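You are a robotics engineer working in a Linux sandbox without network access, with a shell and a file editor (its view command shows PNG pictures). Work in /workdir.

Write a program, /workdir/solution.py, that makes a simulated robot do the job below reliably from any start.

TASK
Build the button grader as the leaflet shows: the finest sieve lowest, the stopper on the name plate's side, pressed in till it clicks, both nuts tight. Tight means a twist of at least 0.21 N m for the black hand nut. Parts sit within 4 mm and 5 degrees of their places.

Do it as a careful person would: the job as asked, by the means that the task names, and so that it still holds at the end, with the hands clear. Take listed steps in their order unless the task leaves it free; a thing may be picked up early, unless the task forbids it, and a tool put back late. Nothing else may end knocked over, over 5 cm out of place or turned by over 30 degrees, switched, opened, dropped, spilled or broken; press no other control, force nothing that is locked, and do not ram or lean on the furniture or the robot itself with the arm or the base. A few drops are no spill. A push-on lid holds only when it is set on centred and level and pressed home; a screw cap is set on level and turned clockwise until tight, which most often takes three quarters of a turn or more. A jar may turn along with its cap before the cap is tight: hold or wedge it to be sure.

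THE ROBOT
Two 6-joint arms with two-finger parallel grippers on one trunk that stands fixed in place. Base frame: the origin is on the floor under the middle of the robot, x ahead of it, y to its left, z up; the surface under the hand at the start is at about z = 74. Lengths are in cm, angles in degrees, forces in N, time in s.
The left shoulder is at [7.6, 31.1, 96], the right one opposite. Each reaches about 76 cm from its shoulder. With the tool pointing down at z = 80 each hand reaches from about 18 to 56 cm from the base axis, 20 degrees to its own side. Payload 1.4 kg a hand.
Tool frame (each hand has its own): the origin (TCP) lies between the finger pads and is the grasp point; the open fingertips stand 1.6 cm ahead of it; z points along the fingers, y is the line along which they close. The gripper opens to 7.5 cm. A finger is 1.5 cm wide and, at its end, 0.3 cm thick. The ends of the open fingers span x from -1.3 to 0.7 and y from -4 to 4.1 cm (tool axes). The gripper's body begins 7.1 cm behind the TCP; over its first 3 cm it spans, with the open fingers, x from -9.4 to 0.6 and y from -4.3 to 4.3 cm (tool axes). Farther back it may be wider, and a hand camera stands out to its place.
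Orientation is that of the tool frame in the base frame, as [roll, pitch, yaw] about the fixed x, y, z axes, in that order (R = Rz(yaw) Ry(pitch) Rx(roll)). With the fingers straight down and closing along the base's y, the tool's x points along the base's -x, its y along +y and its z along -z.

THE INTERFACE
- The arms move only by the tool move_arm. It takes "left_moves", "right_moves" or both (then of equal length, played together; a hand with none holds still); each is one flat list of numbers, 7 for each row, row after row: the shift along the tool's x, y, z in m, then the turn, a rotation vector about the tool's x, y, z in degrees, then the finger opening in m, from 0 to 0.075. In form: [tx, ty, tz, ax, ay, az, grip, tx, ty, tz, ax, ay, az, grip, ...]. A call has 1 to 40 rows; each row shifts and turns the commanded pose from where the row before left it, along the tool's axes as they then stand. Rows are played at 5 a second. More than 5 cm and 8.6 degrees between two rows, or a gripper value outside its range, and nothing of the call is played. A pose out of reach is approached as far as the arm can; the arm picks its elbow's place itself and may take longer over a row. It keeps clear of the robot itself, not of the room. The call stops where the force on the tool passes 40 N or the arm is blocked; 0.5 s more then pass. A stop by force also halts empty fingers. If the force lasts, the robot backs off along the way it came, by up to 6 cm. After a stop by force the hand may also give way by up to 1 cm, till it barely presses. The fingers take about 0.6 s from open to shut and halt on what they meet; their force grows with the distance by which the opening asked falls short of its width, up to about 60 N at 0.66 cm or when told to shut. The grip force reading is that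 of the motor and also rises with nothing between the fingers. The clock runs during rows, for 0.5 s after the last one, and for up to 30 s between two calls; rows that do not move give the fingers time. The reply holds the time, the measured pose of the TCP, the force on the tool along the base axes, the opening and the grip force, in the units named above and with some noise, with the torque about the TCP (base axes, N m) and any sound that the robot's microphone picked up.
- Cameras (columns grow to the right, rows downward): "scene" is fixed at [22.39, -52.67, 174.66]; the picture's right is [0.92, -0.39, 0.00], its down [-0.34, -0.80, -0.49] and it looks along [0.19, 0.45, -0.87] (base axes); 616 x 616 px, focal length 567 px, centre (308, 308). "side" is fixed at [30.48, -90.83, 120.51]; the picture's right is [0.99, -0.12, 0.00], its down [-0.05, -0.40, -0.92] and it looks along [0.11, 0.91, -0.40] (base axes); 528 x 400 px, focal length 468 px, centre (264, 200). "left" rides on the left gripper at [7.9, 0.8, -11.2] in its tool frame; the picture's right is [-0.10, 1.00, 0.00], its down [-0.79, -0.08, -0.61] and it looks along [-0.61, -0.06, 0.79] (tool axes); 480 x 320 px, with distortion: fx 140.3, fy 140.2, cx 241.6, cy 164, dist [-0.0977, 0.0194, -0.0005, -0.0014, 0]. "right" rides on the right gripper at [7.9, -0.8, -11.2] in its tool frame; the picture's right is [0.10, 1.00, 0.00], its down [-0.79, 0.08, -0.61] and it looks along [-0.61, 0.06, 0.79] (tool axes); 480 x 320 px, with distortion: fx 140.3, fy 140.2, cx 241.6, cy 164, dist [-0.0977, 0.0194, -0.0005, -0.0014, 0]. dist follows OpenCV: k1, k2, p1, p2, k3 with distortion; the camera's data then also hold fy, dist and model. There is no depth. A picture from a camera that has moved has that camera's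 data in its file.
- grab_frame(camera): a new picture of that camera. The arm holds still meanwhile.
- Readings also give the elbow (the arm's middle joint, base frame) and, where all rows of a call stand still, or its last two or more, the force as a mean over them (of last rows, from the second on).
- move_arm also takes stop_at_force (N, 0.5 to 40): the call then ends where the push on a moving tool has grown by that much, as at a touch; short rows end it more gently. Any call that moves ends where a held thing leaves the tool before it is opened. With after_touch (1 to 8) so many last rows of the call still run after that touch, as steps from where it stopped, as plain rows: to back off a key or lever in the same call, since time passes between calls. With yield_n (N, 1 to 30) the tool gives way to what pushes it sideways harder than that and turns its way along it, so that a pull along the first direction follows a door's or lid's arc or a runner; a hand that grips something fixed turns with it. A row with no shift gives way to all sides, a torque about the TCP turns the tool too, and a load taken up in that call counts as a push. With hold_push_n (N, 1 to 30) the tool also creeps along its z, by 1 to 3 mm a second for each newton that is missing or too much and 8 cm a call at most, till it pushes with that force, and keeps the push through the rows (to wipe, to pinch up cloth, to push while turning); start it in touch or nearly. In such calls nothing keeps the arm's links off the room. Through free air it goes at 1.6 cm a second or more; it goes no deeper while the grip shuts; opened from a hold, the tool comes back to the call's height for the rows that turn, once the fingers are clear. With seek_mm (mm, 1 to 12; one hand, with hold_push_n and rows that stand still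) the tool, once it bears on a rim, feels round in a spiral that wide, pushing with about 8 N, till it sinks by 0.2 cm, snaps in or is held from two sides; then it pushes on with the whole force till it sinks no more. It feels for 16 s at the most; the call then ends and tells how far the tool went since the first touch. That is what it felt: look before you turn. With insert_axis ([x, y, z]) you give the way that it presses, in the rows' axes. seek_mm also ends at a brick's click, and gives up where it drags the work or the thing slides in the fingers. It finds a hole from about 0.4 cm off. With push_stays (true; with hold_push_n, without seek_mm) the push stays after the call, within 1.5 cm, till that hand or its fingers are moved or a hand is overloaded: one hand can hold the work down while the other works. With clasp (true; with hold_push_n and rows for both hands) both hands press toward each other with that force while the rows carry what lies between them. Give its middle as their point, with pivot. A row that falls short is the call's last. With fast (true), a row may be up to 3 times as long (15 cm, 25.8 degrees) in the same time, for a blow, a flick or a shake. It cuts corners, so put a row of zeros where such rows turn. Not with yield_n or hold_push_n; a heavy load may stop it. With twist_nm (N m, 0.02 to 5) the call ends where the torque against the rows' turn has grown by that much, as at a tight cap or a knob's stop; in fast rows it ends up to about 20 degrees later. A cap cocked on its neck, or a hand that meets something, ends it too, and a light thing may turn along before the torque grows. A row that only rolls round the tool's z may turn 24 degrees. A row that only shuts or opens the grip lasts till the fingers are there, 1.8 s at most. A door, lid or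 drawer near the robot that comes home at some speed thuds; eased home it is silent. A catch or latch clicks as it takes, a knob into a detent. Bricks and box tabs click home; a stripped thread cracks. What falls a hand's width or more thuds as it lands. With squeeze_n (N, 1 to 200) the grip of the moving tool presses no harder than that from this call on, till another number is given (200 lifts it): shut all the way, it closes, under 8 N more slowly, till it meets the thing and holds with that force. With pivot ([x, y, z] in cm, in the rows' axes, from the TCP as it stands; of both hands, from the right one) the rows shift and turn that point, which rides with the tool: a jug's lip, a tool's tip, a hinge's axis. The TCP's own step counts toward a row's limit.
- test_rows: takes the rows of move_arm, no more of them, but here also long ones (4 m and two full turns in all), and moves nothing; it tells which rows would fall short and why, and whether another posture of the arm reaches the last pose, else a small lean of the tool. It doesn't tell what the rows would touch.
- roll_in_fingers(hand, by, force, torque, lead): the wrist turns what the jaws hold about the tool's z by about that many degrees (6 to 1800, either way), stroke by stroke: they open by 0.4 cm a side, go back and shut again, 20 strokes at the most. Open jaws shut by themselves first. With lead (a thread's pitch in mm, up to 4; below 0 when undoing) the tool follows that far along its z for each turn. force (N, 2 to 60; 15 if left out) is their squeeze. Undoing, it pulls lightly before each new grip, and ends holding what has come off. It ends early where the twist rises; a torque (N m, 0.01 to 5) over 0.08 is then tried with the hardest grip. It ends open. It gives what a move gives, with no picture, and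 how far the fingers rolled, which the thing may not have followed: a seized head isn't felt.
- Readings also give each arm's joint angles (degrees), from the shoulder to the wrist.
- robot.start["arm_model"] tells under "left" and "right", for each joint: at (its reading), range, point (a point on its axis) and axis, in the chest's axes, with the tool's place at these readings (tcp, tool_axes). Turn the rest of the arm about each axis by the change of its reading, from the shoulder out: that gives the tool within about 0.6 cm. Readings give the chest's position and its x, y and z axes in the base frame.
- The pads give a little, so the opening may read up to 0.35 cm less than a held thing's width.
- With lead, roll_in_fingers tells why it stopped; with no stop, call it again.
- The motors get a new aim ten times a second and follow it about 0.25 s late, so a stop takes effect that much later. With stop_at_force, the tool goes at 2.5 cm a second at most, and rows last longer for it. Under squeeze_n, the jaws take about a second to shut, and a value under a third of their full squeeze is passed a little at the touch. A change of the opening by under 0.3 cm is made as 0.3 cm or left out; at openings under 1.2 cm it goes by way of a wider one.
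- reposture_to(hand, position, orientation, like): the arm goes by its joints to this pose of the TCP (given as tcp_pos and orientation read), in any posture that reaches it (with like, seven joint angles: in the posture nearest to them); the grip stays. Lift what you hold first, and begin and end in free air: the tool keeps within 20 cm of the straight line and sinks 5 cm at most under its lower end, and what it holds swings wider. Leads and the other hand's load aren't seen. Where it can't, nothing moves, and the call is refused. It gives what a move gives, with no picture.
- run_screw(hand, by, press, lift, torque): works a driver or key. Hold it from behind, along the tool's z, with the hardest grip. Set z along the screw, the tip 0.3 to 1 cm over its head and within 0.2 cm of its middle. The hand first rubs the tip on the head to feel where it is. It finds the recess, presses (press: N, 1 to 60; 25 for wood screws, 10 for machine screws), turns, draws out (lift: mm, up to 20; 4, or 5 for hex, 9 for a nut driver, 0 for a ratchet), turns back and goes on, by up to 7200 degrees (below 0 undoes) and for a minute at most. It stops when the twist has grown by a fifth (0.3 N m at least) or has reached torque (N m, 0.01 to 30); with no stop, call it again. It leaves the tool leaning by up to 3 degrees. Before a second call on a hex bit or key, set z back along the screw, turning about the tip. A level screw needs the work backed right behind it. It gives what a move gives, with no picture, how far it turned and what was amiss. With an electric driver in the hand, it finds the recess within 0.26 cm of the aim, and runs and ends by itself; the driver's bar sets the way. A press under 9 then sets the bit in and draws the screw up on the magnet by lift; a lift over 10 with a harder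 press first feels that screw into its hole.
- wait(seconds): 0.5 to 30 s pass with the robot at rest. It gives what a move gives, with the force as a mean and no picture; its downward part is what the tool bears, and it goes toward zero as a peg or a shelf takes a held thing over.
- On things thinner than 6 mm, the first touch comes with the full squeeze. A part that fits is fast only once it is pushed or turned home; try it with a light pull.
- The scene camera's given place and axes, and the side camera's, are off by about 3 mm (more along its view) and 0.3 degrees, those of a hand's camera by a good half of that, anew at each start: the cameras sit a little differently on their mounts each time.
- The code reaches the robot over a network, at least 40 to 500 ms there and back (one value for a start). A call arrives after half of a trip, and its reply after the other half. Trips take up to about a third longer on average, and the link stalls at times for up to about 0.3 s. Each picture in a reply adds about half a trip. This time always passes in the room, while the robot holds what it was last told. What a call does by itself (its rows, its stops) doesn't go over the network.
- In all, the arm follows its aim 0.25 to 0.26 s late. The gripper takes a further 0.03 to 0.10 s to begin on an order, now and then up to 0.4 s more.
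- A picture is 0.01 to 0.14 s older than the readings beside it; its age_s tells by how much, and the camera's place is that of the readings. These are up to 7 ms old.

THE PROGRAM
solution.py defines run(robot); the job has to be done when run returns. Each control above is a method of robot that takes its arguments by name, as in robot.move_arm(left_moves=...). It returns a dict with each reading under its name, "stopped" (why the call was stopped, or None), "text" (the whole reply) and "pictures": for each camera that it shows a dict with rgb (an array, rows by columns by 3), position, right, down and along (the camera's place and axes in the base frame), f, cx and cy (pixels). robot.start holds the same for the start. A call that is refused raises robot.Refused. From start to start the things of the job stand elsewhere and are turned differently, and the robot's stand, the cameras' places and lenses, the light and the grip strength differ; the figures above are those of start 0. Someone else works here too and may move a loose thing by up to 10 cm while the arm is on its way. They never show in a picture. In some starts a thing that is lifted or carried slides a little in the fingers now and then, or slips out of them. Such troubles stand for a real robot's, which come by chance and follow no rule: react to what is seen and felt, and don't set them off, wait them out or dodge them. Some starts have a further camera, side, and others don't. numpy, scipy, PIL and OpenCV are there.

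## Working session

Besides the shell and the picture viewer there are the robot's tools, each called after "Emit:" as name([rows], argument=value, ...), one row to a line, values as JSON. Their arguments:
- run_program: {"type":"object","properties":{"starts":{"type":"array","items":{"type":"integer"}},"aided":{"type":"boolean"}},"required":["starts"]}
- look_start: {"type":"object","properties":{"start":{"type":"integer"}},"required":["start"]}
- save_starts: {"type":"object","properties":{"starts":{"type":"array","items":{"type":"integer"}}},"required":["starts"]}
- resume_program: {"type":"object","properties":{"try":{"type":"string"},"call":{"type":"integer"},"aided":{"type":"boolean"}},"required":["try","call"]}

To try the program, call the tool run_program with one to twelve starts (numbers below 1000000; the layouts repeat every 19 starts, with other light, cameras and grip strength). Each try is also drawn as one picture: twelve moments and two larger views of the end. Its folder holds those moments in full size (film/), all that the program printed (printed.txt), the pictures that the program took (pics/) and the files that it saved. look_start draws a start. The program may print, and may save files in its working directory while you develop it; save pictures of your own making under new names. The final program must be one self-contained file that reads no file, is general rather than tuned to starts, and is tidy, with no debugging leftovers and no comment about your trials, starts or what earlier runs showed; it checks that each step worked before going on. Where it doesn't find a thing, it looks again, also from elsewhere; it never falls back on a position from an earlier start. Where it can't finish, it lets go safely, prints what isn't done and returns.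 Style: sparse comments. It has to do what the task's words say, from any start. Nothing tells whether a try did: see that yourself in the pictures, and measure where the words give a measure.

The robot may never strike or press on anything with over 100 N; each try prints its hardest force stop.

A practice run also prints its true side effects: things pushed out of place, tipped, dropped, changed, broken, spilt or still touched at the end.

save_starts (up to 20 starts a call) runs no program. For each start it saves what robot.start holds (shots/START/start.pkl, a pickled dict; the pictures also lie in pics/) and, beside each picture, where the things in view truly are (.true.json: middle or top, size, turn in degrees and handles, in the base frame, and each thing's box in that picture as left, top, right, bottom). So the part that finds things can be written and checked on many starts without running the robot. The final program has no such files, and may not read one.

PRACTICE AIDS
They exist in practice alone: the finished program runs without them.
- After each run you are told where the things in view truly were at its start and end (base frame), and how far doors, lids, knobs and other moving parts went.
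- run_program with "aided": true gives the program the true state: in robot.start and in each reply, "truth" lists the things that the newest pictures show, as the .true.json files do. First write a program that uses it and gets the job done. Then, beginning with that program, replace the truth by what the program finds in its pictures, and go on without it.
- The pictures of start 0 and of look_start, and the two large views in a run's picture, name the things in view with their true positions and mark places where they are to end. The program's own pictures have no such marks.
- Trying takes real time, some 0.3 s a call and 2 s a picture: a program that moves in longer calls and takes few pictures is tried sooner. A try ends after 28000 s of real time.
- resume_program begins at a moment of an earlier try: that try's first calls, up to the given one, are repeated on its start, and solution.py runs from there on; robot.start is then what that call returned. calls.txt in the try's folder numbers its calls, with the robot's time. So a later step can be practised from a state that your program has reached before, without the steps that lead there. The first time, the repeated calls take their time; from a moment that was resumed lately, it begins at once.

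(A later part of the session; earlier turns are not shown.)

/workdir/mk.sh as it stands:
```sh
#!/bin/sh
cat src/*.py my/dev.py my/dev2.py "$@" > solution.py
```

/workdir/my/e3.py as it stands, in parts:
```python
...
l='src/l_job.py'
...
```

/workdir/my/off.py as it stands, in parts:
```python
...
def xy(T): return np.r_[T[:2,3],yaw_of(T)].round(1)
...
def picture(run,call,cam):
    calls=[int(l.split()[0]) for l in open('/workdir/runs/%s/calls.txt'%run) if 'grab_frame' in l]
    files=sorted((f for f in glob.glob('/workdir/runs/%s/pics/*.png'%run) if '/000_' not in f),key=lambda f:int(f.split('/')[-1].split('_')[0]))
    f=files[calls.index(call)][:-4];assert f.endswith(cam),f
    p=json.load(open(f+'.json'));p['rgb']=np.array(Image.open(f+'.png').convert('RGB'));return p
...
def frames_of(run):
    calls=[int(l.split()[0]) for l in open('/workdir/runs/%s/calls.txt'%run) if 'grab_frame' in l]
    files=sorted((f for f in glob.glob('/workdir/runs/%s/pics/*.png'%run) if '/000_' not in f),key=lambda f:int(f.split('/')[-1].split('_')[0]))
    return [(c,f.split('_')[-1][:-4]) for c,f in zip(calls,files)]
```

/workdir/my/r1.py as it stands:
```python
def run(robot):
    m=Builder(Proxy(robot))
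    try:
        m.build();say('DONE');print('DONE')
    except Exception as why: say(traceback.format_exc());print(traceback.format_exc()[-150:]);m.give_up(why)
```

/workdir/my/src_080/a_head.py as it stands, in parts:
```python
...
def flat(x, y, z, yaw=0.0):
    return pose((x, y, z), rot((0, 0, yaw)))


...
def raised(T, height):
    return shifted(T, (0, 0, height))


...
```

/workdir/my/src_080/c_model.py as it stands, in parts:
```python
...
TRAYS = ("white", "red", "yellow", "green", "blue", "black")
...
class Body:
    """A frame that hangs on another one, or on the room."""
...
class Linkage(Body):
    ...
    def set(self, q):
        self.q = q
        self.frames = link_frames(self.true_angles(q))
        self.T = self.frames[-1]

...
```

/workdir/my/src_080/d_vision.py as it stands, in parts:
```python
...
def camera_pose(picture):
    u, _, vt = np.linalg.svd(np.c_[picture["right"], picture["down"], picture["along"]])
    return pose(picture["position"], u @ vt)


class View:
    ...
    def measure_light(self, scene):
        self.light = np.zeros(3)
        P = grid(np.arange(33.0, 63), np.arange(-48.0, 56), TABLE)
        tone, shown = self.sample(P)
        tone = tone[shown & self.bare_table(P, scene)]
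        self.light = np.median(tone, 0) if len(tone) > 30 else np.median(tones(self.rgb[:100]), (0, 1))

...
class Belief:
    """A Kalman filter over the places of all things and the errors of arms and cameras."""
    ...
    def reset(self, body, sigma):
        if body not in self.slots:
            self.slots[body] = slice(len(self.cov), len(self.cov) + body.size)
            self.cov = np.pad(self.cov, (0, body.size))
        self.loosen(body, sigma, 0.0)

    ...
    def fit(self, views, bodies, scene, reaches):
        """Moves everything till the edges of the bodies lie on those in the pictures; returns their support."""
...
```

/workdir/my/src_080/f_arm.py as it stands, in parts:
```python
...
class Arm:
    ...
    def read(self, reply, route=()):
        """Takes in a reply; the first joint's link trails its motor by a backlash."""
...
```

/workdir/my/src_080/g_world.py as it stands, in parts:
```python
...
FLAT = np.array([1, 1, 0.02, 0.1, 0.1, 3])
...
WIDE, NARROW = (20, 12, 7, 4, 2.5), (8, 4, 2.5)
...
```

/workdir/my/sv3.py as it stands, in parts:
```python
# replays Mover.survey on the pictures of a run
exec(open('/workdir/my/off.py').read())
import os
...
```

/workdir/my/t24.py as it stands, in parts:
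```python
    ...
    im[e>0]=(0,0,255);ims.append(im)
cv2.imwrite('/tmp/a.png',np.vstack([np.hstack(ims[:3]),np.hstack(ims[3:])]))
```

Emit:
run_program(starts=[233,234,235,236,237,238,239,240,241,242,243,244])

```text
start 233: the program ran to its end; ended at 1646 s after 745 calls; force stops 0; side effects: none; picture: runs/080_start233/film.png
truly, at the start (base frame, cm): grader base middle [53.3, 16.7, 86.4], turned -91.0 degrees; white catch pan middle [76.0, 49.1, 75.5], turned -130.0 degrees; red sieve middle [62.6, -5.5, 75.5], turned -106.0 degrees; yellow sieve middle [39.1, 39.1, 75.5], turned -96.0 degrees; green sieve middle [47.2, -30.4, 75.5], turned -161.0 degrees; blue sieve middle [38.5, 56.5, 75.5], turned 172.0 degrees; black sieve middle [36.1, -12.6, 75.5], turned -1.0 degrees; wooden lid middle [60.1, 39.3, 75.5], turned -85.0 degrees; cross bar middle [35.5, 18.2, 74.6], turned -81.0 degrees; rubber buffer middle [30.8, -23.2, 74.5], turned -87.0 degrees; rubber buffer middle [38.4, -0.6, 74.5], turned -131.0 degrees; orange stopper middle [50.7, -1.0, 75.1], turned -151.0 degrees; black hand nut middle [72.9, -25.2, 74.8], turned 9.0 degrees; black hand nut middle [51.5, -15.6, 74.8], turned -37.0 degrees
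truly, at the end (base frame, cm): grader base middle [42.0, 8.8, 86.4], turned -118.0 degrees; white catch pan middle [42.0, 8.8, 78.8], turned 152.0 degrees; red sieve middle [42.0, 8.8, 81.3], turned -28.0 degrees; yellow sieve middle [42.0, 8.8, 83.8], turned 152.0 degrees; green sieve middle [42.0, 8.7, 86.3], turned -118.0 degrees; blue sieve middle [42.0, 8.8, 88.8], turned 62.0 degrees; black sieve middle [42.1, 8.9, 91.3], turned -28.0 degrees; wooden lid middle [42.0, 8.8, 93.8], turned -118.0 degrees; cross bar middle [42.0, 8.8, 96.1], turned -118.0 degrees; rubber buffer middle [46.2, 17.0, 97.2], turned 26.0 degrees; rubber buffer middle [37.7, 0.6, 97.2], turned -105.0 degrees; orange stopper middle [39.4, 10.2, 93.9], turned 171.0 degrees; black hand nut middle [46.3, 17.0, 98.5], turned 82.0 degrees; black hand nut middle [37.7, 0.7, 98.5], turned 9.0 degrees
The button grader is built.

start 234: the program ran to its end; ended at 1854 s after 1172 calls; force stops 0; side effects: none; picture: runs/080_start234/film.png
truly, at the start (base frame, cm): grader base middle [60.4, 9.6, 86.4], turned 39.0 degrees; white catch pan middle [57.1, 53.2, 75.5], turned 156.0 degrees; red sieve middle [64.6, -16.1, 75.5], turned -109.0 degrees; yellow sieve middle [42.1, 33.9, 75.5], turned -82.0 degrees; green sieve middle [53.9, -37.1, 75.5], turned 13.0 degrees; blue sieve middle [40.3, 51.3, 75.5], turned -67.0 degrees; black sieve middle [46.8, -10.7, 75.5], turned -88.0 degrees; wooden lid middle [68.7, 36.5, 75.5], turned -161.0 degrees; cross bar middle [44.3, 11.4, 74.6], turned -90.0 degrees; rubber buffer middle [48.3, -22.4, 74.5], turned 13.0 degrees; rubber buffer middle [41.7, -41.8, 74.5], turned 48.0 degrees; orange stopper middle [36.8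, 7.8, 75.1], turned -19.0 degrees; black hand nut middle [38.7, -30.5, 74.8], turned -170.0 degrees; black hand nut middle [37.8, -21.7, 74.8], turned 4.0 degrees
truly, at the end (base frame, cm): grader base middle [41.3, -2.6, 86.4], turned 95.0 degrees; white catch pan middle [41.3, -2.7, 78.8], turned -175.0 degrees; red sieve middle [41.4, -2.8, 81.3], turned 5.0 degrees; yellow sieve middle [41.5, -2.9, 83.8], turned -175.0 degrees; green sieve middle [41.6, -2.9, 86.3], turned 95.0 degrees; blue sieve middle [41.6, -3.0, 88.8], turned -175.0 degrees; black sieve middle [41.7, -3.0, 91.3], turned -85.0 degrees; wooden lid middle [41.7, -3.1, 93.8], turned 95.0 degrees; cross bar middle [43.0, -3.2, 96.0], turned -85.0 degrees; rubber buffer middle [48.3, -22.4, 74.5], turned 13.0 degrees; rubber buffer middle [41.7, -41.8, 74.5], turned 48.0 degrees; orange stopper middle [44.7, -2.9, 93.9], turned -70.0 degrees; black hand nut middle [38.7, -30.5, 74.8], turned -170.0 degrees; black hand nut middle [37.8, -21.7, 74.8], turned 4.0 degrees
Setback: the left hand is held back
Setback: the bar would not go in
Setback: the bar would not go in
Setback: the bar would not go in
Setback: the bar does not sit in its place
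Setback: the bar does not sit in its place
Setback: the bar is not where it was
Stopped: the bar is not where it was
Not done: fitting bar, buffer, buffer, nut, nut

start 235: the program ran to its end; ended at 1535 s after 689 calls; force stops 0; side effects: none; picture: runs/080_start235/film.png
truly, at the start (base frame, cm): grader base middle [53.4, 6.1, 86.4], turned -95.0 degrees; white catch pan middle [74.3, 44.9, 75.5], turned -162.0 degrees; red sieve middle [45.9, -27.4, 75.5], turned -113.0 degrees; yellow sieve middle [42.8, 28.0, 75.5], turned -88.0 degrees; green sieve middle [71.6, -32.3, 75.5], turned 110.0 degrees; blue sieve middle [45.1, 47.7, 75.5], turned -3.0 degrees; black sieve middle [35.7, -8.0, 75.5], turned -30.0 degrees; wooden lid middle [58.7, 31.8, 75.5], turned -92.0 degrees; cross bar middle [31.7, 22.8, 74.6], turned -97.0 degrees; rubber buffer middle [43.4, -45.6, 74.5], turned 180.0 degrees; rubber buffer middle [64.2, -18.0, 74.5], turned 89.0 degrees; orange stopper middle [38.5, 13.2, 75.1], turned -122.0 degrees; black hand nut middle [33.4, 5.9, 74.8], turned 8.0 degrees; black hand nut middle [57.3, -32.1, 74.8], turned 16.0 degrees
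truly, at the end (base frame, cm): grader base middle [41.7, -0.9, 86.4], turned -102.0 degrees; white catch pan middle [41.7, -0.8, 78.8], turned 169.0 degrees; red sieve middle [41.8, -0.8, 81.3], turned -11.0 degrees; yellow sieve middle [41.8, -0.7, 83.8], turned 169.0 degrees; green sieve middle [41.8, -0.8, 86.3], turned 169.0 degrees; blue sieve middle [41.7, -0.8, 88.8], turned -101.0 degrees; black sieve middle [41.6, -0.9, 91.3], turned -101.0 degrees; wooden lid middle [41.7, -0.9, 93.8], turned -102.0 degrees; cross bar middle [41.7, -0.9, 96.1], turned -102.0 degrees; rubber buffer middle [39.8, -9.9, 97.2], turned -82.0 degrees; rubber buffer middle [43.5, 8.1, 97.2], turned 133.0 degrees; orange stopper middle [38.7, -0.3, 93.9], turned 176.0 degrees; black hand nut middle [43.5, 8.1, 98.5], turned 35.0 degrees; black hand nut middle [39.8, -9.9, 98.5], turned 75.0 degrees
The button grader is built.

start 236: the program ran to its end; ended at 1423 s after 642 calls; force stops 0; side effects: none; picture: runs/080_start236/film.png
truly, at the start (base frame, cm): grader base middle [39.1, 19.6, 86.4], turned -95.0 degrees; white catch pan middle [53.8, 61.2, 75.5], turned -126.0 degrees; red sieve middle [50.0, -2.2, 75.5], turned -116.0 degrees; yellow sieve middle [30.0, 41.3, 75.5], turned -70.0 degrees; green sieve middle [34.5, -30.9, 75.5], turned 25.0 degrees; blue sieve middle [35.0, 70.5, 75.5], turned -81.0 degrees; black sieve middle [30.6, -3.8, 75.5], turned -45.0 degrees; wooden lid middle [47.3, 39.8, 75.5], turned -92.0 degrees; cross bar middle [51.7, 20.5, 74.6], turned 99.0 degrees; rubber buffer middle [19.3, -0.1, 74.5], turned -107.0 degrees; rubber buffer middle [23.5, -29.5, 74.5], turned 131.0 degrees; orange stopper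 middle [23.4, -19.8, 75.1], turned -101.0 degrees; black hand nut middle [50.2, -14.8, 74.8], turned 136.0 degrees; black hand nut middle [45.9, -21.4, 74.8], turned -126.0 degrees; leaflet middle [71.5, 14.6, 87.3], turned -92.0 degrees
truly, at the end (base frame, cm): grader base middle [36.5, 13.2, 86.4], turned -103.0 degrees; white catch pan middle [36.5, 13.3, 78.8], turned 78.0 degrees; red sieve middle [36.6, 13.2, 81.3], turned -102.0 degrees; yellow sieve middle [36.6, 13.3, 83.8], turned 168.0 degrees; green sieve middle [36.6, 13.3, 86.3], turned 168.0 degrees; blue sieve middle [36.5, 13.3, 88.8], turned 168.0 degrees; black sieve middle [36.4, 13.3, 91.3], turned -102.0 degrees; wooden lid middle [36.4, 13.3, 93.8], turned -102.0 degrees; cross bar middle [36.4, 13.3, 96.1], turned 77.0 degrees; rubber buffer middle [34.4, 4.3, 97.2], turned -62.0 degrees; rubber buffer middle [38.4, 22.2, 97.2], turned 139.0 degrees; orange stopper middle [33.4, 14.0, 93.9], turned -34.0 degrees; black hand nut middle [38.5, 22.2, 98.5], turned -146.0 degrees; black hand nut middle [34.5, 4.2, 98.5], turned -65.0 degrees
The button grader is built.

start 237: the program ran to its end; ended at 1546 s after 704 calls; force stops 0; side effects: none; picture: runs/080_start237/film.png
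truly, at the start (base frame, cm): grader base middle [44.2, 13.7, 86.4], turned -83.0 degrees; white catch pan middle [60.6, 53.7, 75.5], turned -43.0 degrees; red sieve middle [47.1, -7.4, 75.5], turned -89.0 degrees; yellow sieve middle [31.9, 34.6, 75.5], turned -105.0 degrees; green sieve middle [55.6, -24.9, 75.5], turned -144.0 degrees; blue sieve middle [28.1, 54.1, 75.5], turned -54.0 degrees; black sieve middle [33.0, -6.8, 75.5], turned -85.0 degrees; wooden lid middle [48.9, 35.6, 75.5], turned -100.0 degrees; cross bar middle [25.4, 17.3, 74.6], turned 136.0 degrees; rubber buffer middle [32.7, 6.0, 74.5], turned 12.0 degrees; rubber buffer middle [20.9, -15.0, 74.5], turned -85.0 degrees; orange stopper middle [21.8, 1.4, 75.1], turned 156.0 degrees; black hand nut middle [56.2, -2.8, 74.8], turned -99.0 degrees; black hand nut middle [42.8, -36.1, 74.8], turned 149.0 degrees; leaflet middle [72.1, 12.7, 87.3], turned -82.0 degrees
truly, at the end (base frame, cm): grader base middle [42.3, 15.6, 86.4], turned -73.0 degrees; white catch pan middle [42.4, 15.6, 78.8], turned -163.0 degrees; red sieve middle [42.4, 15.5, 81.3], turned -163.0 degrees; yellow sieve middle [42.4, 15.5, 83.8], turned -163.0 degrees; green sieve middle [42.3, 15.6, 86.3], turned -73.0 degrees; blue sieve middle [42.2, 15.6, 88.8], turned -163.0 degrees; black sieve middle [42.3, 15.6, 91.3], turned -73.0 degrees; wooden lid middle [42.3, 15.6, 93.8], turned -73.0 degrees; cross bar middle [42.3, 15.5, 96.1], turned 107.0 degrees; rubber buffer middle [44.9, 6.9, 97.2], turned -1.0 degrees; rubber buffer middle [39.6, 24.4, 97.2], turned 11.0 degrees; orange stopper middle [39.4, 14.7, 93.9], turned -147.0 degrees; black hand nut middle [45.0, 6.8, 98.5], turned -110.0 degrees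; black hand nut middle [39.6, 24.4, 98.5], turned -89.0 degrees
Setback: the lid is not where it was
The button grader is built.

start 238: the program ran to its end; ended at 1661 s after 837 calls; force stops 0; side effects: none; picture: runs/080_start238/film.png
truly, at the start (base frame, cm): grader base middle [59.9, 7.9, 86.4], turned -95.0 degrees; white catch pan middle [66.6, 46.5, 75.5], turned 137.0 degrees; red sieve middle [58.9, -13.9, 75.5], turned 165.0 degrees; yellow sieve middle [38.6, 31.5, 75.5], turned 84.0 degrees; green sieve middle [57.5, -31.5, 75.5], turned -78.0 degrees; blue sieve middle [43.7, 47.8, 75.5], turned -77.0 degrees; black sieve middle [36.6, -15.0, 75.5], turned -114.0 degrees; wooden lid middle [60.4, 28.9, 75.5], turned 12.0 degrees; cross bar middle [34.0, 10.7, 74.6], turned -118.0 degrees; rubber buffer middle [41.6, -46.7, 74.5], turned 77.0 degrees; rubber buffer middle [30.9, -39.7, 74.5], turned -143.0 degrees; orange stopper middle [46.7, 9.5, 75.1], turned -133.0 degrees; black hand nut middle [46.4, -42.4, 74.8], turned -90.0 degrees; black hand nut middle [36.5, -27.0, 74.8], turned -95.0 degrees
truly, at the end (base frame, cm): grader base middle [41.2, -5.7, 86.4], turned -70.0 degrees; white catch pan middle [41.3, -5.6, 78.8], turned 20.0 degrees; red sieve middle [41.3, -5.5, 81.3], turned -160.0 degrees; yellow sieve middle [41.3, -5.4, 83.8], turned 20.0 degrees; green sieve middle [41.3, -5.4, 86.3], turned -70.0 degrees; blue sieve middle [41.2, -5.5, 88.8], turned -70.0 degrees; black sieve middle [41.2, -5.6, 91.3], turned -70.0 degrees; wooden lid middle [41.2, -5.5, 93.8], turned -70.0 degrees; cross bar middle [41.1, -5.7, 96.1], turned -70.0 degrees; rubber buffer middle [44.4, -14.3,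 97.2], turned 179.0 degrees; rubber buffer middle [38.1, 2.9, 97.2], turned 11.0 degrees; orange stopper middle [38.4, -6.6, 93.9], turned -143.0 degrees; black hand nut middle [38.1, 3.0, 98.5], turned -10.0 degrees; black hand nut middle [44.4, -14.3, 98.5], turned -68.0 degrees
The button grader is built.

start 239: the program ran to its end; ended at 1740 s after 885 calls; force stops 0; side effects: none; picture: runs/080_start239/film.png
truly, at the start (base frame, cm): grader base middle [53.5, 10.1, 86.4], turned 179.0 degrees; white catch pan middle [63.5, 48.3, 75.5], turned -68.0 degrees; red sieve middle [63.7, -6.2, 75.5], turned 73.0 degrees; yellow sieve middle [34.2, 28.5, 75.5], turned -95.0 degrees; green sieve middle [53.1, -28.2, 75.5], turned -90.0 degrees; blue sieve middle [46.6, 48.5, 75.5], turned -103.0 degrees; black sieve middle [39.0, -13.0, 75.5], turned 11.0 degrees; wooden lid middle [61.9, 27.0, 75.5], turned -94.0 degrees; cross bar middle [36.6, 9.2, 74.6], turned 85.0 degrees; rubber buffer middle [42.6, -24.2, 74.5], turned -83.0 degrees; rubber buffer middle [61.0, -42.5, 74.5], turned 83.0 degrees; orange stopper middle [43.1, -35.4, 75.1], turned -125.0 degrees; black hand nut middle [28.2, -1.6, 74.8], turned 113.0 degrees; black hand nut middle [52.7, -2.2, 74.8], turned 53.0 degrees
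truly, at the end (base frame, cm): grader base middle [40.1, 9.8, 86.4], turned 100.0 degrees; white catch pan middle [40.1, 9.8, 78.8], turned -170.0 degrees; red sieve middle [40.2, 9.7, 81.3], turned 10.0 degrees; yellow sieve middle [40.1, 9.8, 83.8], turned -170.0 degrees; green sieve middle [40.1, 9.8, 86.3], turned -170.0 degrees; blue sieve middle [40.2, 9.8, 88.8], turned -170.0 degrees; black sieve middle [40.1, 9.7, 91.3], turned -80.0 degrees; wooden lid middle [40.1, 9.7, 93.8], turned 100.0 degrees; cross bar middle [40.1, 9.7, 96.1], turned 100.0 degrees; rubber buffer middle [38.5, 18.8, 97.2], turned -71.0 degrees; rubber buffer middle [41.7, 0.7, 97.2], turned -176.0 degrees; orange stopper middle [43.0, 10.2, 93.9], turned -25.0 degrees; black hand nut middle [38.6, 18.8, 98.5], turned 170.0 degrees; black hand nut middle [41.7, 0.7, 98.5], turned 93.0 degrees
Setback: the yellow is not where it was
The button grader is built.

start 240: the program ran to its end; ended at 1634 s after 709 calls; force stops 0; side effects: none; picture: runs/080_start240/film.png
truly, at the start (base frame, cm): grader base middle [48.7, 6.1, 86.4], turned -83.0 degrees; white catch pan middle [55.7, 46.4, 75.5], turned 11.0 degrees; red sieve middle [60.6, -18.3, 75.5], turned 0.0 degrees; yellow sieve middle [37.3, 26.0, 75.5], turned -90.0 degrees; green sieve middle [60.7, -33.7, 75.5], turned -139.0 degrees; blue sieve middle [37.0, 43.0, 75.5], turned 70.0 degrees; black sieve middle [40.3, -19.1, 75.5], turned -102.0 degrees; wooden lid middle [57.0, 27.7, 75.5], turned -78.0 degrees; cross bar middle [31.0, 0.4, 74.6], turned -99.0 degrees; rubber buffer middle [33.8, -35.7, 74.5], turned -12.0 degrees; rubber buffer middle [52.3, -46.4, 74.5], turned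 -98.0 degrees; orange stopper middle [65.1, 2.8, 75.1], turned -9.0 degrees; black hand nut middle [34.1, -31.0, 74.8], turned 110.0 degrees; black hand nut middle [46.1, -38.0, 74.8], turned 54.0 degrees
truly, at the end (base frame, cm): grader base middle [44.4, -3.3, 86.4], turned -80.0 degrees; white catch pan middle [44.5, -3.3, 78.8], turned -79.0 degrees; red sieve middle [44.5, -3.3, 81.3], turned 101.0 degrees; yellow sieve middle [44.5, -3.3, 83.8], turned -170.0 degrees; green sieve middle [44.5, -3.3, 86.3], turned -80.0 degrees; blue sieve middle [44.5, -3.2, 88.8], turned 10.0 degrees; black sieve middle [44.6, -3.3, 91.3], turned -80.0 degrees; wooden lid middle [44.5, -3.3, 93.8], turned -80.0 degrees; cross bar middle [44.6, -3.2, 96.1], turned -80.0 degrees; rubber buffer middle [42.9, 5.8, 97.2], turned 139.0 degrees; rubber buffer middle [46.1, -12.3, 97.2], turned 6.0 degrees; orange stopper middle [41.6, -3.8, 93.9], turned -29.0 degrees; black hand nut middle [42.8, 5.8, 98.5], turned 122.0 degrees; black hand nut middle [46.1, -12.3, 98.5], turned 109.0 degrees
The button grader is built.

start 241: the program ran to its end; ended at 1529 s after 717 calls; force stops 0; side effects: none; picture: runs/080_start241/film.png
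truly, at the start (base frame, cm): grader base middle [49.8, 10.8, 86.4], turned -91.0 degrees; white catch pan middle [61.2, 55.5, 75.5], turned -24.0 degrees; red sieve middle [63.2, -10.8, 75.5], turned 171.0 degrees; yellow sieve middle [42.6, 35.0, 75.5], turned -118.0 degrees; green sieve middle [70.4, -26.6, 75.5], turned -112.0 degrees; blue sieve middle [40.3, 55.2, 75.5], turned -123.0 degrees; black sieve middle [34.7, -11.7, 75.5], turned -103.0 degrees; wooden lid middle [59.5, 33.8, 75.5], turned -92.0 degrees; cross bar middle [34.6, 12.5, 74.6], turned 98.0 degrees; rubber buffer middle [50.2, -39.4, 74.5], turned -145.0 degrees; rubber buffer middle [44.7, -23.4, 74.5], turned -23.0 degrees; orange stopper middle [36.8, -29.7, 75.1], turned -23.0 degrees; black hand nut middle [32.4, -40.6, 74.8], turned -7.0 degrees; black hand nut middle [51.6, -19.4, 74.8], turned -16.0 degrees
truly, at the end (base frame, cm): grader base middle [41.4, 3.4, 86.4], turned -112.0 degrees; white catch pan middle [41.4, 3.4, 78.8], turned 159.0 degrees; red sieve middle [41.5, 3.4, 81.3], turned 159.0 degrees; yellow sieve middle [41.4, 3.4, 83.8], turned 159.0 degrees; green sieve middle [41.3, 3.3, 86.3], turned -21.0 degrees; blue sieve middle [41.2, 3.3, 88.8], turned 69.0 degrees; black sieve middle [41.3, 3.4, 91.3], turned -111.0 degrees; wooden lid middle [41.3, 3.5, 93.8], turned -111.0 degrees; cross bar middle [41.3, 3.3, 96.1], turned 68.0 degrees; rubber buffer middle [44.7, 11.9, 97.2], turned -95.0 degrees; rubber buffer middle [37.9, -5.2, 97.2], turned 24.0 degrees; orange stopper middle [38.5, 4.5, 93.9], turned -45.0 degrees; black hand nut middle [44.8, 11.9, 98.5], turned 93.0 degrees; black hand nut middle [38.0, -5.2, 98.5], turned 37.0 degrees
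The button grader is built.

start 242: the program ran to its end; ended at 1727 s after 779 calls; force stops 0; side effects: none; picture: runs/080_start242/film.png
truly, at the start (base frame, cm): grader base middle [51.9, 5.6, 86.4], turned -91.0 degrees; white catch pan middle [63.2, 44.8, 75.5], turned -40.0 degrees; red sieve middle [61.8, -13.9, 75.5], turned 83.0 degrees; yellow sieve middle [38.2, 29.0, 75.5], turned 80.0 degrees; green sieve middle [66.6, -40.4, 75.5], turned -103.0 degrees; blue sieve middle [44.6, 44.8, 75.5], turned -10.0 degrees; black sieve middle [36.5, -18.8, 75.5], turned -41.0 degrees; wooden lid middle [57.3, 26.1, 75.5], turned -99.0 degrees; cross bar middle [33.9, 9.9, 74.6], turned -74.0 degrees; rubber buffer middle [31.3, -45.1, 74.5], turned 53.0 degrees; rubber buffer middle [51.1, -26.5, 74.5], turned 136.0 degrees; orange stopper middle [37.4, -5.1, 75.1], turned -168.0 degrees; black hand nut middle [43.9, -31.1, 74.8], turned 62.0 degrees; black hand nut middle [47.1, -41.9, 74.8], turned -134.0 degrees
truly, at the end (base frame, cm): grader base middle [43.7, 1.9, 86.4], turned -89.0 degrees; white catch pan middle [43.7, 1.9, 78.8], turned -89.0 degrees; red sieve middle [43.7, 2.0, 81.3], turned 91.0 degrees; yellow sieve middle [43.6, 2.0, 83.8], turned -89.0 degrees; green sieve middle [43.6, 1.9, 86.3], turned 1.0 degrees; blue sieve middle [43.7, 1.9, 88.8], turned -89.0 degrees; black sieve middle [43.7, 1.8, 91.3], turned 1.0 degrees; wooden lid middle [43.7, 1.9, 93.8], turned -89.0 degrees; cross bar middle [43.6, 1.8, 96.1], turned -89.0 degrees; rubber buffer middle [43.4, 11.1, 97.2], turned 103.0 degrees; rubber buffer middle [43.8, -7.3, 97.2], turned -148.0 degrees; orange stopper middle [40.7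, 1.8, 93.9], turned 153.0 degrees; black hand nut middle [43.8, -7.3, 98.5], turned 103.0 degrees; black hand nut middle [43.5, 11.1, 98.5], turned -31.0 degrees
Setback: the yellow is not where it was
The button grader is built.

start 243: the program ran to its end; ended at 1690 s after 691 calls; force stops 0; side effects: none; picture: runs/080_start243/film.png
truly, at the start (base frame, cm): grader base middle [53.1, 8.4, 86.4], turned -94.0 degrees; white catch pan middle [58.4, 49.7, 75.5], turned 86.0 degrees; red sieve middle [49.7, -13.7, 75.5], turned -64.0 degrees; yellow sieve middle [39.5, 31.3, 75.5], turned 9.0 degrees; green sieve middle [64.6, -34.5, 75.5], turned 77.0 degrees; blue sieve middle [41.7, 48.7, 75.5], turned 72.0 degrees; black sieve middle [33.5, -11.7, 75.5], turned -82.0 degrees; wooden lid middle [57.5, 32.4, 75.5], turned -106.0 degrees; cross bar middle [35.5, 13.7, 74.6], turned -131.0 degrees; rubber buffer middle [63.7, -5.1, 74.5], turned 171.0 degrees; rubber buffer middle [34.9, -24.7, 74.5], turned -20.0 degrees; orange stopper middle [35.9, -37.7, 75.1], turned -153.0 degrees; black hand nut middle [42.0, -42.3, 74.8], turned 101.0 degrees; black hand nut middle [51.0, -41.0, 74.8], turned 18.0 degrees
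truly, at the end (base frame, cm): grader base middle [44.4, 3.7, 86.4], turned -109.0 degrees; white catch pan middle [44.5, 3.8, 78.8], turned -19.0 degrees; red sieve middle [44.5, 3.8, 81.3], turned -19.0 degrees; yellow sieve middle [44.5, 3.8, 83.8], turned -109.0 degrees; green sieve middle [44.5, 3.9, 86.3], turned 161.0 degrees; blue sieve middle [44.4, 3.9, 88.8], turned -19.0 degrees; black sieve middle [44.4, 3.8, 91.3], turned -109.0 degrees; wooden lid middle [44.3, 3.8, 93.8], turned -109.0 degrees; cross bar middle [44.5, 3.8, 96.1], turned -109.0 degrees; rubber buffer middle [47.4, 12.5, 97.2], turned -157.0 degrees; rubber buffer middle [41.4, -5.0, 97.2], turned 25.0 degrees; orange stopper middle [41.5, 4.8, 93.9], turned -73.0 degrees; black hand nut middle [47.4, 12.4, 98.5], turned -178.0 degrees; black hand nut middle [41.4, -4.9, 98.5], turned 78.0 degrees
The button grader is built.

start 244: the program ran to its end; ended at 1415 s after 672 calls; force stops 0; side effects: none; picture: runs/080_start244/film.png
truly, at the start (base frame, cm): grader base middle [48.7, 4.8, 86.4], turned -88.0 degrees; white catch pan middle [59.8, 45.6, 75.5], turned 23.0 degrees; red sieve middle [53.1, -16.7, 75.5], turned -169.0 degrees; yellow sieve middle [34.2, 28.2, 75.5], turned -137.0 degrees; green sieve middle [52.8, -37.8, 75.5], turned -32.0 degrees; blue sieve middle [32.4, 49.5, 75.5], turned -20.0 degrees; black sieve middle [37.4, -16.1, 75.5], turned -96.0 degrees; wooden lid middle [53.3, 26.1, 75.5], turned -101.0 degrees; cross bar middle [32.0, 5.1, 74.6], turned 94.0 degrees; rubber buffer middle [40.7, -48.6, 74.5], turned -178.0 degrees; rubber buffer middle [25.4, -13.3, 74.5], turned 52.0 degrees; orange stopper middle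 [34.8, -38.2, 75.1], turned 153.0 degrees; black hand nut middle [37.5, -26.0, 74.8], turned -111.0 degrees; black hand nut middle [30.1, -30.4, 74.8], turned 27.0 degrees
truly, at the end (base frame, cm): grader base middle [43.1, 0.7, 86.4], turned -99.0 degrees; white catch pan middle [43.2, 0.7, 78.8], turned -99.0 degrees; red sieve middle [43.2, 0.7, 81.3], turned -99.0 degrees; yellow sieve middle [43.1, 0.8, 83.8], turned 171.0 degrees; green sieve middle [43.1, 0.7, 86.3], turned 81.0 degrees; blue sieve middle [43.2, 0.7, 88.8], turned 171.0 degrees; black sieve middle [43.1, 0.7, 91.3], turned -99.0 degrees; wooden lid middle [43.0, 0.7, 93.8], turned -99.0 degrees; cross bar middle [43.0, 0.6, 96.1], turned 81.0 degrees; rubber buffer middle [41.6, -8.4, 97.2], turned -67.0 degrees; rubber buffer middle [44.6, 9.7, 97.2], turned 41.0 degrees; orange stopper middle [40.1, 1.2, 93.9], turned 162.0 degrees; black hand nut middle [41.6, -8.4, 98.5], turned -71.0 degrees; black hand nut middle [44.6, 9.7, 98.5], turned 95.0 degrees
The button grader is built.
```

View /workdir/runs/080_start234/film.png

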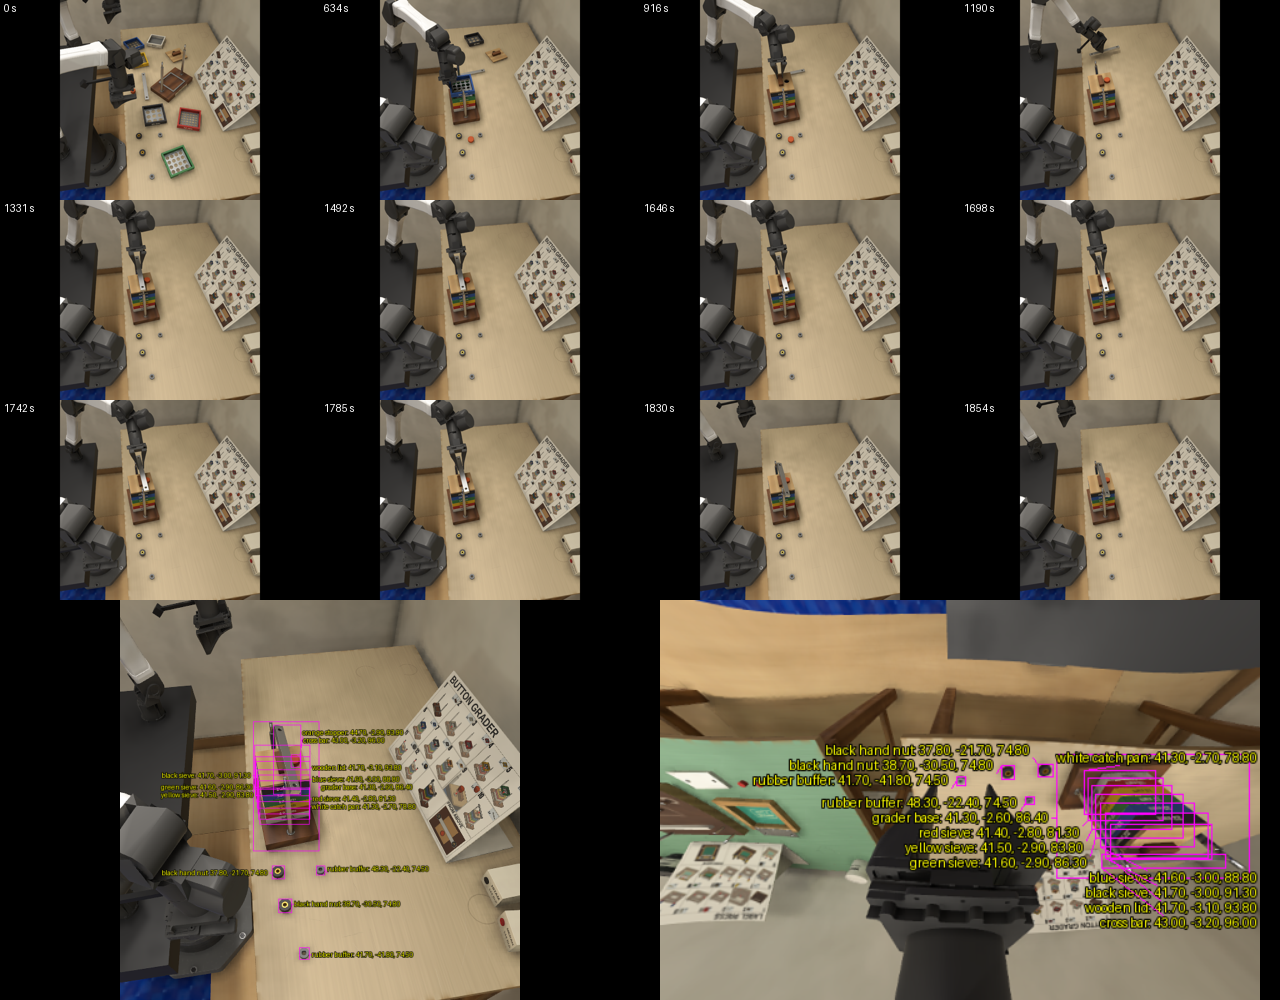

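```bash
cd /workdir; cat my/mont.py; python3 - <<'E'
import re
L=[l.split() for l in open('/workdir/runs/080_start234/calls.txt')]
print(len(L), set(x[3] for x in L))
print([ (x[0],x[1],x[3]) for x in L if x[3] not in('move_arm','grab_frame')])
E
ls runs/080_start234/pics | grep scene.png | tr '\n' ' ' | sed 's/_scene.png//g'
```

```text
import pickle,cv2,numpy as np,json
S=[pickle.load(open(f'shots/{i}/start.pkl','rb')) for i in range(19)]
for cam in ['scene','side','left','right']:
    ims=[]
    for i,s in enumerate(S):
        d=s['pictures'].get(cam)
        if d is None: im=np.zeros((300,400,3),np.uint8)
        else: im=d['rgb'][:,:,::-1].copy()
        h,w=im.shape[:2]
        W,H=(400,400) if cam=='scene' else (400,300)
        k=min(W/w,H/h); im=cv2.resize(im,None,fx=k,fy=k,interpolation=cv2.INTER_AREA)
        c=np.zeros((H,W,3),np.uint8); c[:im.shape[0],:im.shape[1]]=im[:H,:W]
        cv2.putText(c,str(i),(5,25),0,0.9,(0,255,255),2); ims.append(c)
    ims.append(np.zeros_like(ims[0]))
    cv2.imwrite(f'my/m_{cam}.png',np.vstack([np.hstack(ims[r*5:r*5+5]) for r in range(4)]))
for i,s in enumerate(S):
    s={**s,**s['pictures']}
    print(i,s['left_tcp_pos'],s['right_tcp_pos'],s['chest position'],s['chest axes'][0],[(c,s[c]['rgb'].shape[:2],s[c]['f'],list(s[c]['position'])) for c in ['scene','side'] if c in s], s['left']['f'], s['left']['rgb'].shape, s['right']['f'])
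1172 {'grab_frame', 'move_arm', 'reposture_to', 'wait'}
[('393', '729.6', 'wait'), ('394', '730.5', 'reposture_to')]
000 001 039 055 063 068 072 094 1005 1046 1054 1062 1070 1083 1091 1099 1107 1120 1128 1136 1144 1157 1165 1173 1181 1192 1197 1199 1202 1205 121 147 164 167 170 173 178 188 191 194 197 202 213 216 219 222 227 239 242 245 248 253 261 264 267 270 275 291 295 299 303 320 324 328 332 349 353 357 361 378 386 390 394 411 417 443 447 451 454 458 462 470 479 488 492 516 523 527 536 545 554 558 572 595 602 610 617 621 638 673 680 689 699 709 714 726 736 765 797 808 815 818 830 837 842 853 863 873 899 923 932 935 944 952 964 971 981 
```

```bash
cd /workdir; ./mk.sh my/r1.py; python3 - <<'E'
exec(open('/workdir/my/off.py').read())
run='080_start234'
F=frames_of(run);t={int(l.split()[0]):l.split()[1] for l in open('/workdir/runs/%s/calls.txt'%run)}
sel=[c for c,cam in F if cam=='left' and 1150<float(t[c])<1300]
print([(c,t[c]) for c in sel])
ims=[]
for c in sel[2:26:4]:
    im=picture(run,c,'left')['rgb'][:,:,::-1][20:260,90:390].copy();im=cv2.resize(im,None,fx=1.7,fy=1.7,interpolation=cv2.INTER_CUBIC);cv2.putText(im,'%d %s'%(c,t[c]),(5,20),0,0.6,(0,255,255),2);ims.append(im)
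while len(ims)%3: ims.append(0*ims[0])
cv2.imwrite('/tmp/a.png',np.vstack([np.hstack(ims[i:i+3]) for i in range(0,len(ims),3)]))
E
```

```text
[(682, '1156.5'), (689, '1163.8'), (692, '1166.9'), (694, '1173.5'), (699, '1189.5'), (710, '1202.7'), (712, '1204.7'), (715, '1214.6'), (718, '1218.2'), (723, '1223.8'), (725, '1226.0'), (728, '1239.4'), (735, '1246.2'), (741, '1252.3'), (744, '1255.2'), (750, '1261.3'), (752, '1263.7'), (754, '1270.3'), (760, '1277.0'), (763, '1280.0'), (765, '1286.5'), (771, '1293.2')]
```

View /tmp/a.png

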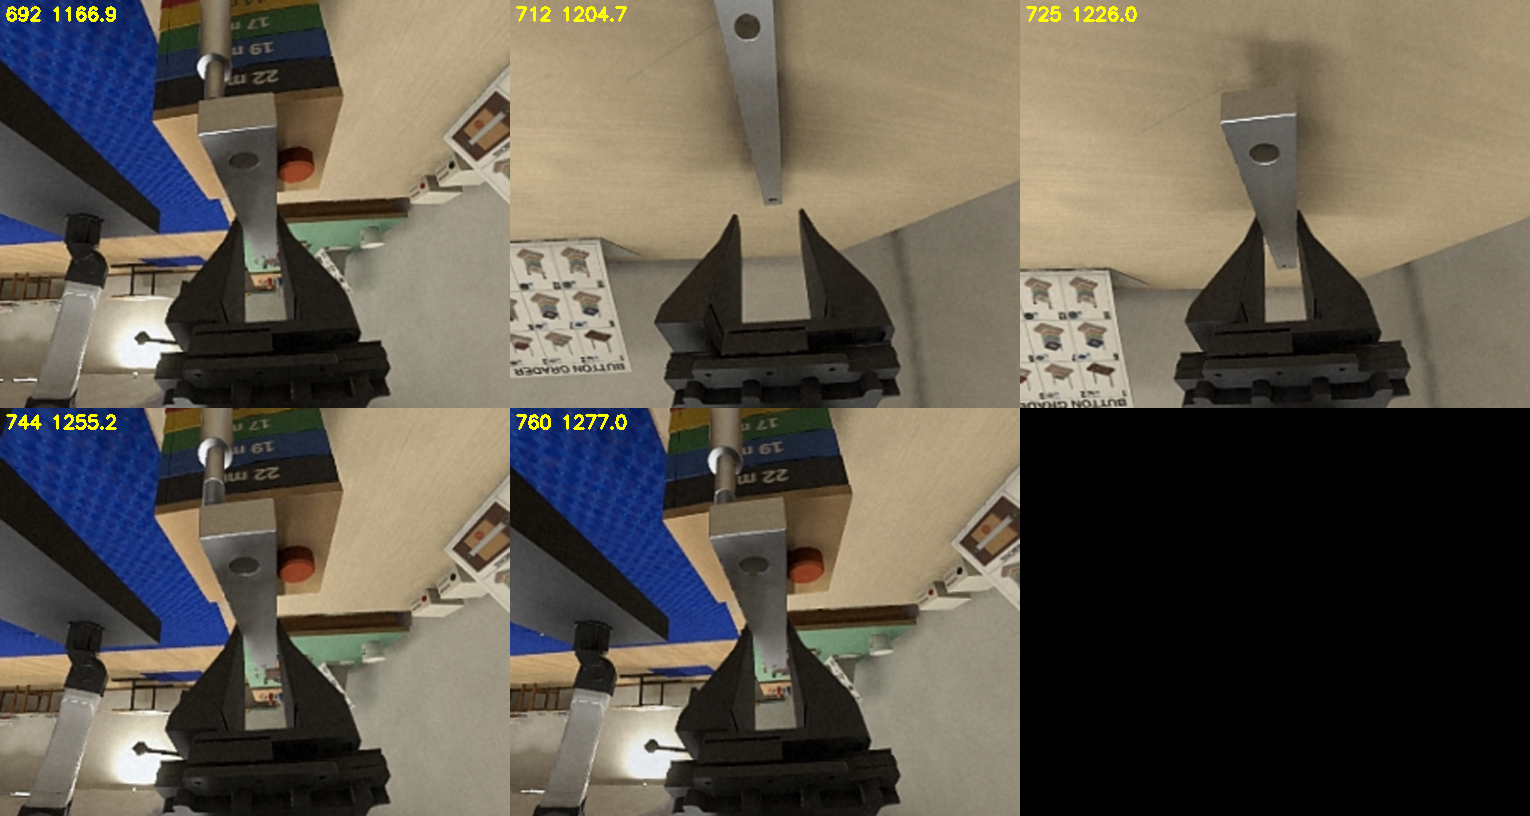

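Emit:
run_program(starts=[234], aided=true)

```text
start 234: the program ran to its end; ended at 1798 s after 885 calls; force stops 0; side effects: none; picture: runs/081_start234/film.png
truly, at the start (base frame, cm): grader base middle [60.4, 9.6, 86.4], turned 39.0 degrees; white catch pan middle [57.1, 53.2, 75.5], turned 156.0 degrees; red sieve middle [64.6, -16.1, 75.5], turned -109.0 degrees; yellow sieve middle [42.1, 33.9, 75.5], turned -82.0 degrees; green sieve middle [53.9, -37.1, 75.5], turned 13.0 degrees; blue sieve middle [40.3, 51.3, 75.5], turned -67.0 degrees; black sieve middle [46.8, -10.7, 75.5], turned -88.0 degrees; wooden lid middle [68.7, 36.5, 75.5], turned -161.0 degrees; cross bar middle [44.3, 11.4, 74.6], turned -90.0 degrees; rubber buffer middle [48.3, -22.4, 74.5], turned 13.0 degrees; rubber buffer middle [41.7, -41.8, 74.5], turned 48.0 degrees; orange stopper middle [36.8, 7.8, 75.1], turned -19.0 degrees; black hand nut middle [38.7, -30.5, 74.8], turned -170.0 degrees; black hand nut middle [37.8, -21.7, 74.8], turned 4.0 degrees
truly, at the end (base frame, cm): grader base middle [43.3, -1.4, 86.4], turned 81.0 degrees; white catch pan middle [43.4, -1.4, 78.8], turned 171.0 degrees; red sieve middle [43.3, -1.5, 81.3], turned -9.0 degrees; yellow sieve middle [43.4, -1.5, 83.8], turned 171.0 degrees; green sieve middle [43.3, -1.5, 86.3], turned 82.0 degrees; blue sieve middle [43.3, -1.5, 88.8], turned 172.0 degrees; black sieve middle [43.2, -1.4, 91.3], turned -98.0 degrees; wooden lid middle [43.2, -1.4, 93.8], turned 82.0 degrees; cross bar middle [43.3, -1.4, 96.1], turned 81.0 degrees; rubber buffer middle [41.8, -10.6, 97.2], turned 72.0 degrees; rubber buffer middle [44.6, 7.6, 97.2], turned 132.0 degrees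; orange stopper middle [46.2, -1.8, 93.9], turned -77.0 degrees; black hand nut middle [41.9, -10.5, 98.5], turned -117.0 degrees; black hand nut middle [44.7, 7.7, 98.5], turned 50.0 degrees
Setback: a move was stopped: stopped in row 6 (left hand): the held thing left the tool; the commanded pose is now the measured one
Setback: a move was stopped: stopped in row 6 (right hand): the held thing left the tool; the commanded pose is now the measured one
DONE
```

```bash
cd /workdir; export OMP_NUM_THREADS=1 OPENBLAS_NUM_THREADS=1; cat > /tmp/t.py <<'E'
exec(open('/workdir/my/off.py').read())
run='080_start234'
F=frames_of(run);t={int(l.split()[0]):float(l.split()[1]) for l in open('/workdir/runs/%s/calls.txt'%run)}
sel=[c for c,cam in F if cam=='scene' and 230<t[c]<1300]
W=flat(41.3,-2.6,74,95)
for c in sel[::-1]:
    p=picture(run,c,'scene');v=View(p,Body(camera_pose(p)))
    b=Body(W,kind='base');own=Belief();own.reset(b,1.0*FLAT)
    n=int(np.clip((t[c]-330)/75,0,6))
    st=[Body(raised(W,3.3+2.5*k),b if 0 else None,TRAYS[k]) for k in range(n)]
    for s in st: own.reset(s,FLAT)
    v.measure_light([b]+st)
    r=own.fit([v],[b]+st,[b]+st,WIDE);W=b.W
    print(c,t[c],xy(W),r[b].round(),end=' | ')
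E
python3 /tmp/t.py | sed 's/ | /\n/g' | tac | awk 'NR%1==0' | head -80
```

```text
123 245.8 [60.5  9.3 39.5] [706. 508.]
138 275.9 [60.   8.9 40.4] [707. 469.]
141 279.1 [58.1  6.9 42.7] [715. 478.]
144 282.3 [57.2  5.7 44.6] [711. 475.]
147 285.6 [55.6  3.1 46.6] [717. 484.]
152 291.7 [55.6  3.1 46.6] [717. 515.]
161 307.7 [55.1  3.3 49.2] [718. 501.]
164 310.4 [54.6  3.4 51.8] [714. 492.]
167 313.1 [53.9  3.5 55.2] [709. 500.]
170 316.0 [53.2  3.5 58. ] [712. 501.]
175 322.0 [53.2  3.4 58.1] [712. 509.]
185 347.7 [52.6  2.9 55.9] [710. 461.]
188 350.2 [52.   2.4 54. ] [719. 458.]
191 352.8 [51.3  1.9 52.5] [724. 463.]
194 355.3 [50.6  1.2 51.3] [730. 473.]
199 361.4 [50.6  1.3 51.3] [731. 504.]
210 387.6 [49.9  1.6 55.6] [723. 509.]
213 390.9 [48.6  1.7 62. ] [720. 509.]
216 394.2 [47.3  1.3 67.6] [704. 502.]
219 397.8 [46.   0.6 72.7] [668. 483.]
224 404.0 [46.   0.6 72.8] [668. 498.]
232 415.2 [45.3  0.5 76.4] [489. 418.]
235 418.7 [44.2 -0.5 82. ] [476. 404.]
238 422.3 [43.2 -1.6 86.3] [473. 416.]
241 426.0 [42.  -3.2 93.1] [484. 441.]
246 432.4 [42.  -3.2 93. ] [484. 452.]
261 467.0 [42.  -3.2 92.9] [476. 336.]
265 471.2 [42.  -3.2 92.9] [461. 346.]
269 478.6 [42.  -3.2 93. ] [485. 304.]
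273 483.2 [42.  -3.2 93.1] [462. 382.]
289 523.2 [42.  -3.2 93.1] [464. 342.]
293 526.5 [42.  -3.2 93.1] [462. 325.]
297 534.0 [42.  -3.1 93. ] [414. 334.]
301 538.3 [42.  -3.2 93. ] [425. 351.]
317 577.0 [42.  -3.2 93.1] [432. 358.]
321 580.3 [42.  -3.2 93.1] [430. 363.]
325 588.3 [42.  -3.2 93.1] [431. 345.]
329 592.6 [42.  -3.2 93.1] [437. 359.]
345 633.6 [42.  -3.2 93. ] [391. 334.]
353 641.9 [42.  -3.2 93. ] [392. 340.]
357 649.2 [42.  -3.2 93. ] [391. 326.]
361 653.6 [42.  -3.2 93. ] [391. 345.]
377 692.7 [42.  -3.2 93.1] [391. 342.]
383 713.4 [41.4 -2.9 96. ] [380. 342.]
408 761.6 [41.4 -2.9 96. ] [377. 323.]
412 765.6 [41.4 -2.9 96. ] [378. 326.]
416 773.1 [41.4 -2.9 96. ] [377. 319.]
419 780.2 [41.4 -2.9 96. ] [367. 320.]
423 784.5 [41.4 -2.9 96. ] [366. 332.]
427 792.0 [41.4 -2.9 96. ] [367. 324.]
435 801.0 [41.4 -2.9 95.9] [365. 315.]
444 811.2 [41.4 -2.9 95.9] [361. 310.]
453 821.5 [41.4 -2.9 95.9] [359. 310.]
457 825.9 [41.4 -2.9 95.9] [359. 310.]
480 869.9 [41.4 -2.9 95.9] [352. 309.]
487 876.6 [41.4 -2.9 95.9] [357. 311.]
491 884.8 [41.4 -2.9 95.9] [358. 314.]
500 895.1 [41.4 -2.9 95.9] [360. 318.]
509 905.4 [41.4 -2.9 95.9] [357. 309.]
518 915.7 [41.4 -2.9 95.8] [361. 316.]
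522 920.4 [41.4 -2.9 95.9] [355. 319.]
536 953.3 [41.4 -2.9 95.9] [357. 314.]
559 985.5 [41.4 -2.9 95.9] [361. 316.]
566 993.3 [41.4 -2.9 95.8] [361. 319.]
574 1002.4 [41.4 -2.9 95.8] [361. 314.]
581 1010.2 [41.4 -2.9 95.9] [361. 317.]
585 1015.6 [41.4 -2.9 95.8] [360. 320.]
602 1051.3 [41.4 -2.9 95.9] [360. 312.]
637 1092.0 [41.4 -2.9 96.1] [349. 288.]
644 1098.8 [41.4 -2.9 96.1] [347. 285.]
653 1112.5 [41.4 -2.9 96.2] [344. 284.]
663 1127.6 [41.4 -2.9 96.1] [350. 294.]
673 1142.6 [41.4 -2.9 96. ] [349. 291.]
678 1147.1 [41.4 -2.9 96.1] [348. 283.]
690 1164.1 [41.4 -2.9 96.1] [348. 294.]
700 1189.7 [41.4 -2.9 95.9] [349. 314.]
729 1239.7 [41.4 -2.9 96.1] [349. 290.]
761 1277.2 [41.4 -2.9 96.1] [349. 292.]
772 1293.5 [41.4 -2.9 96. ] [353. 287.]
```

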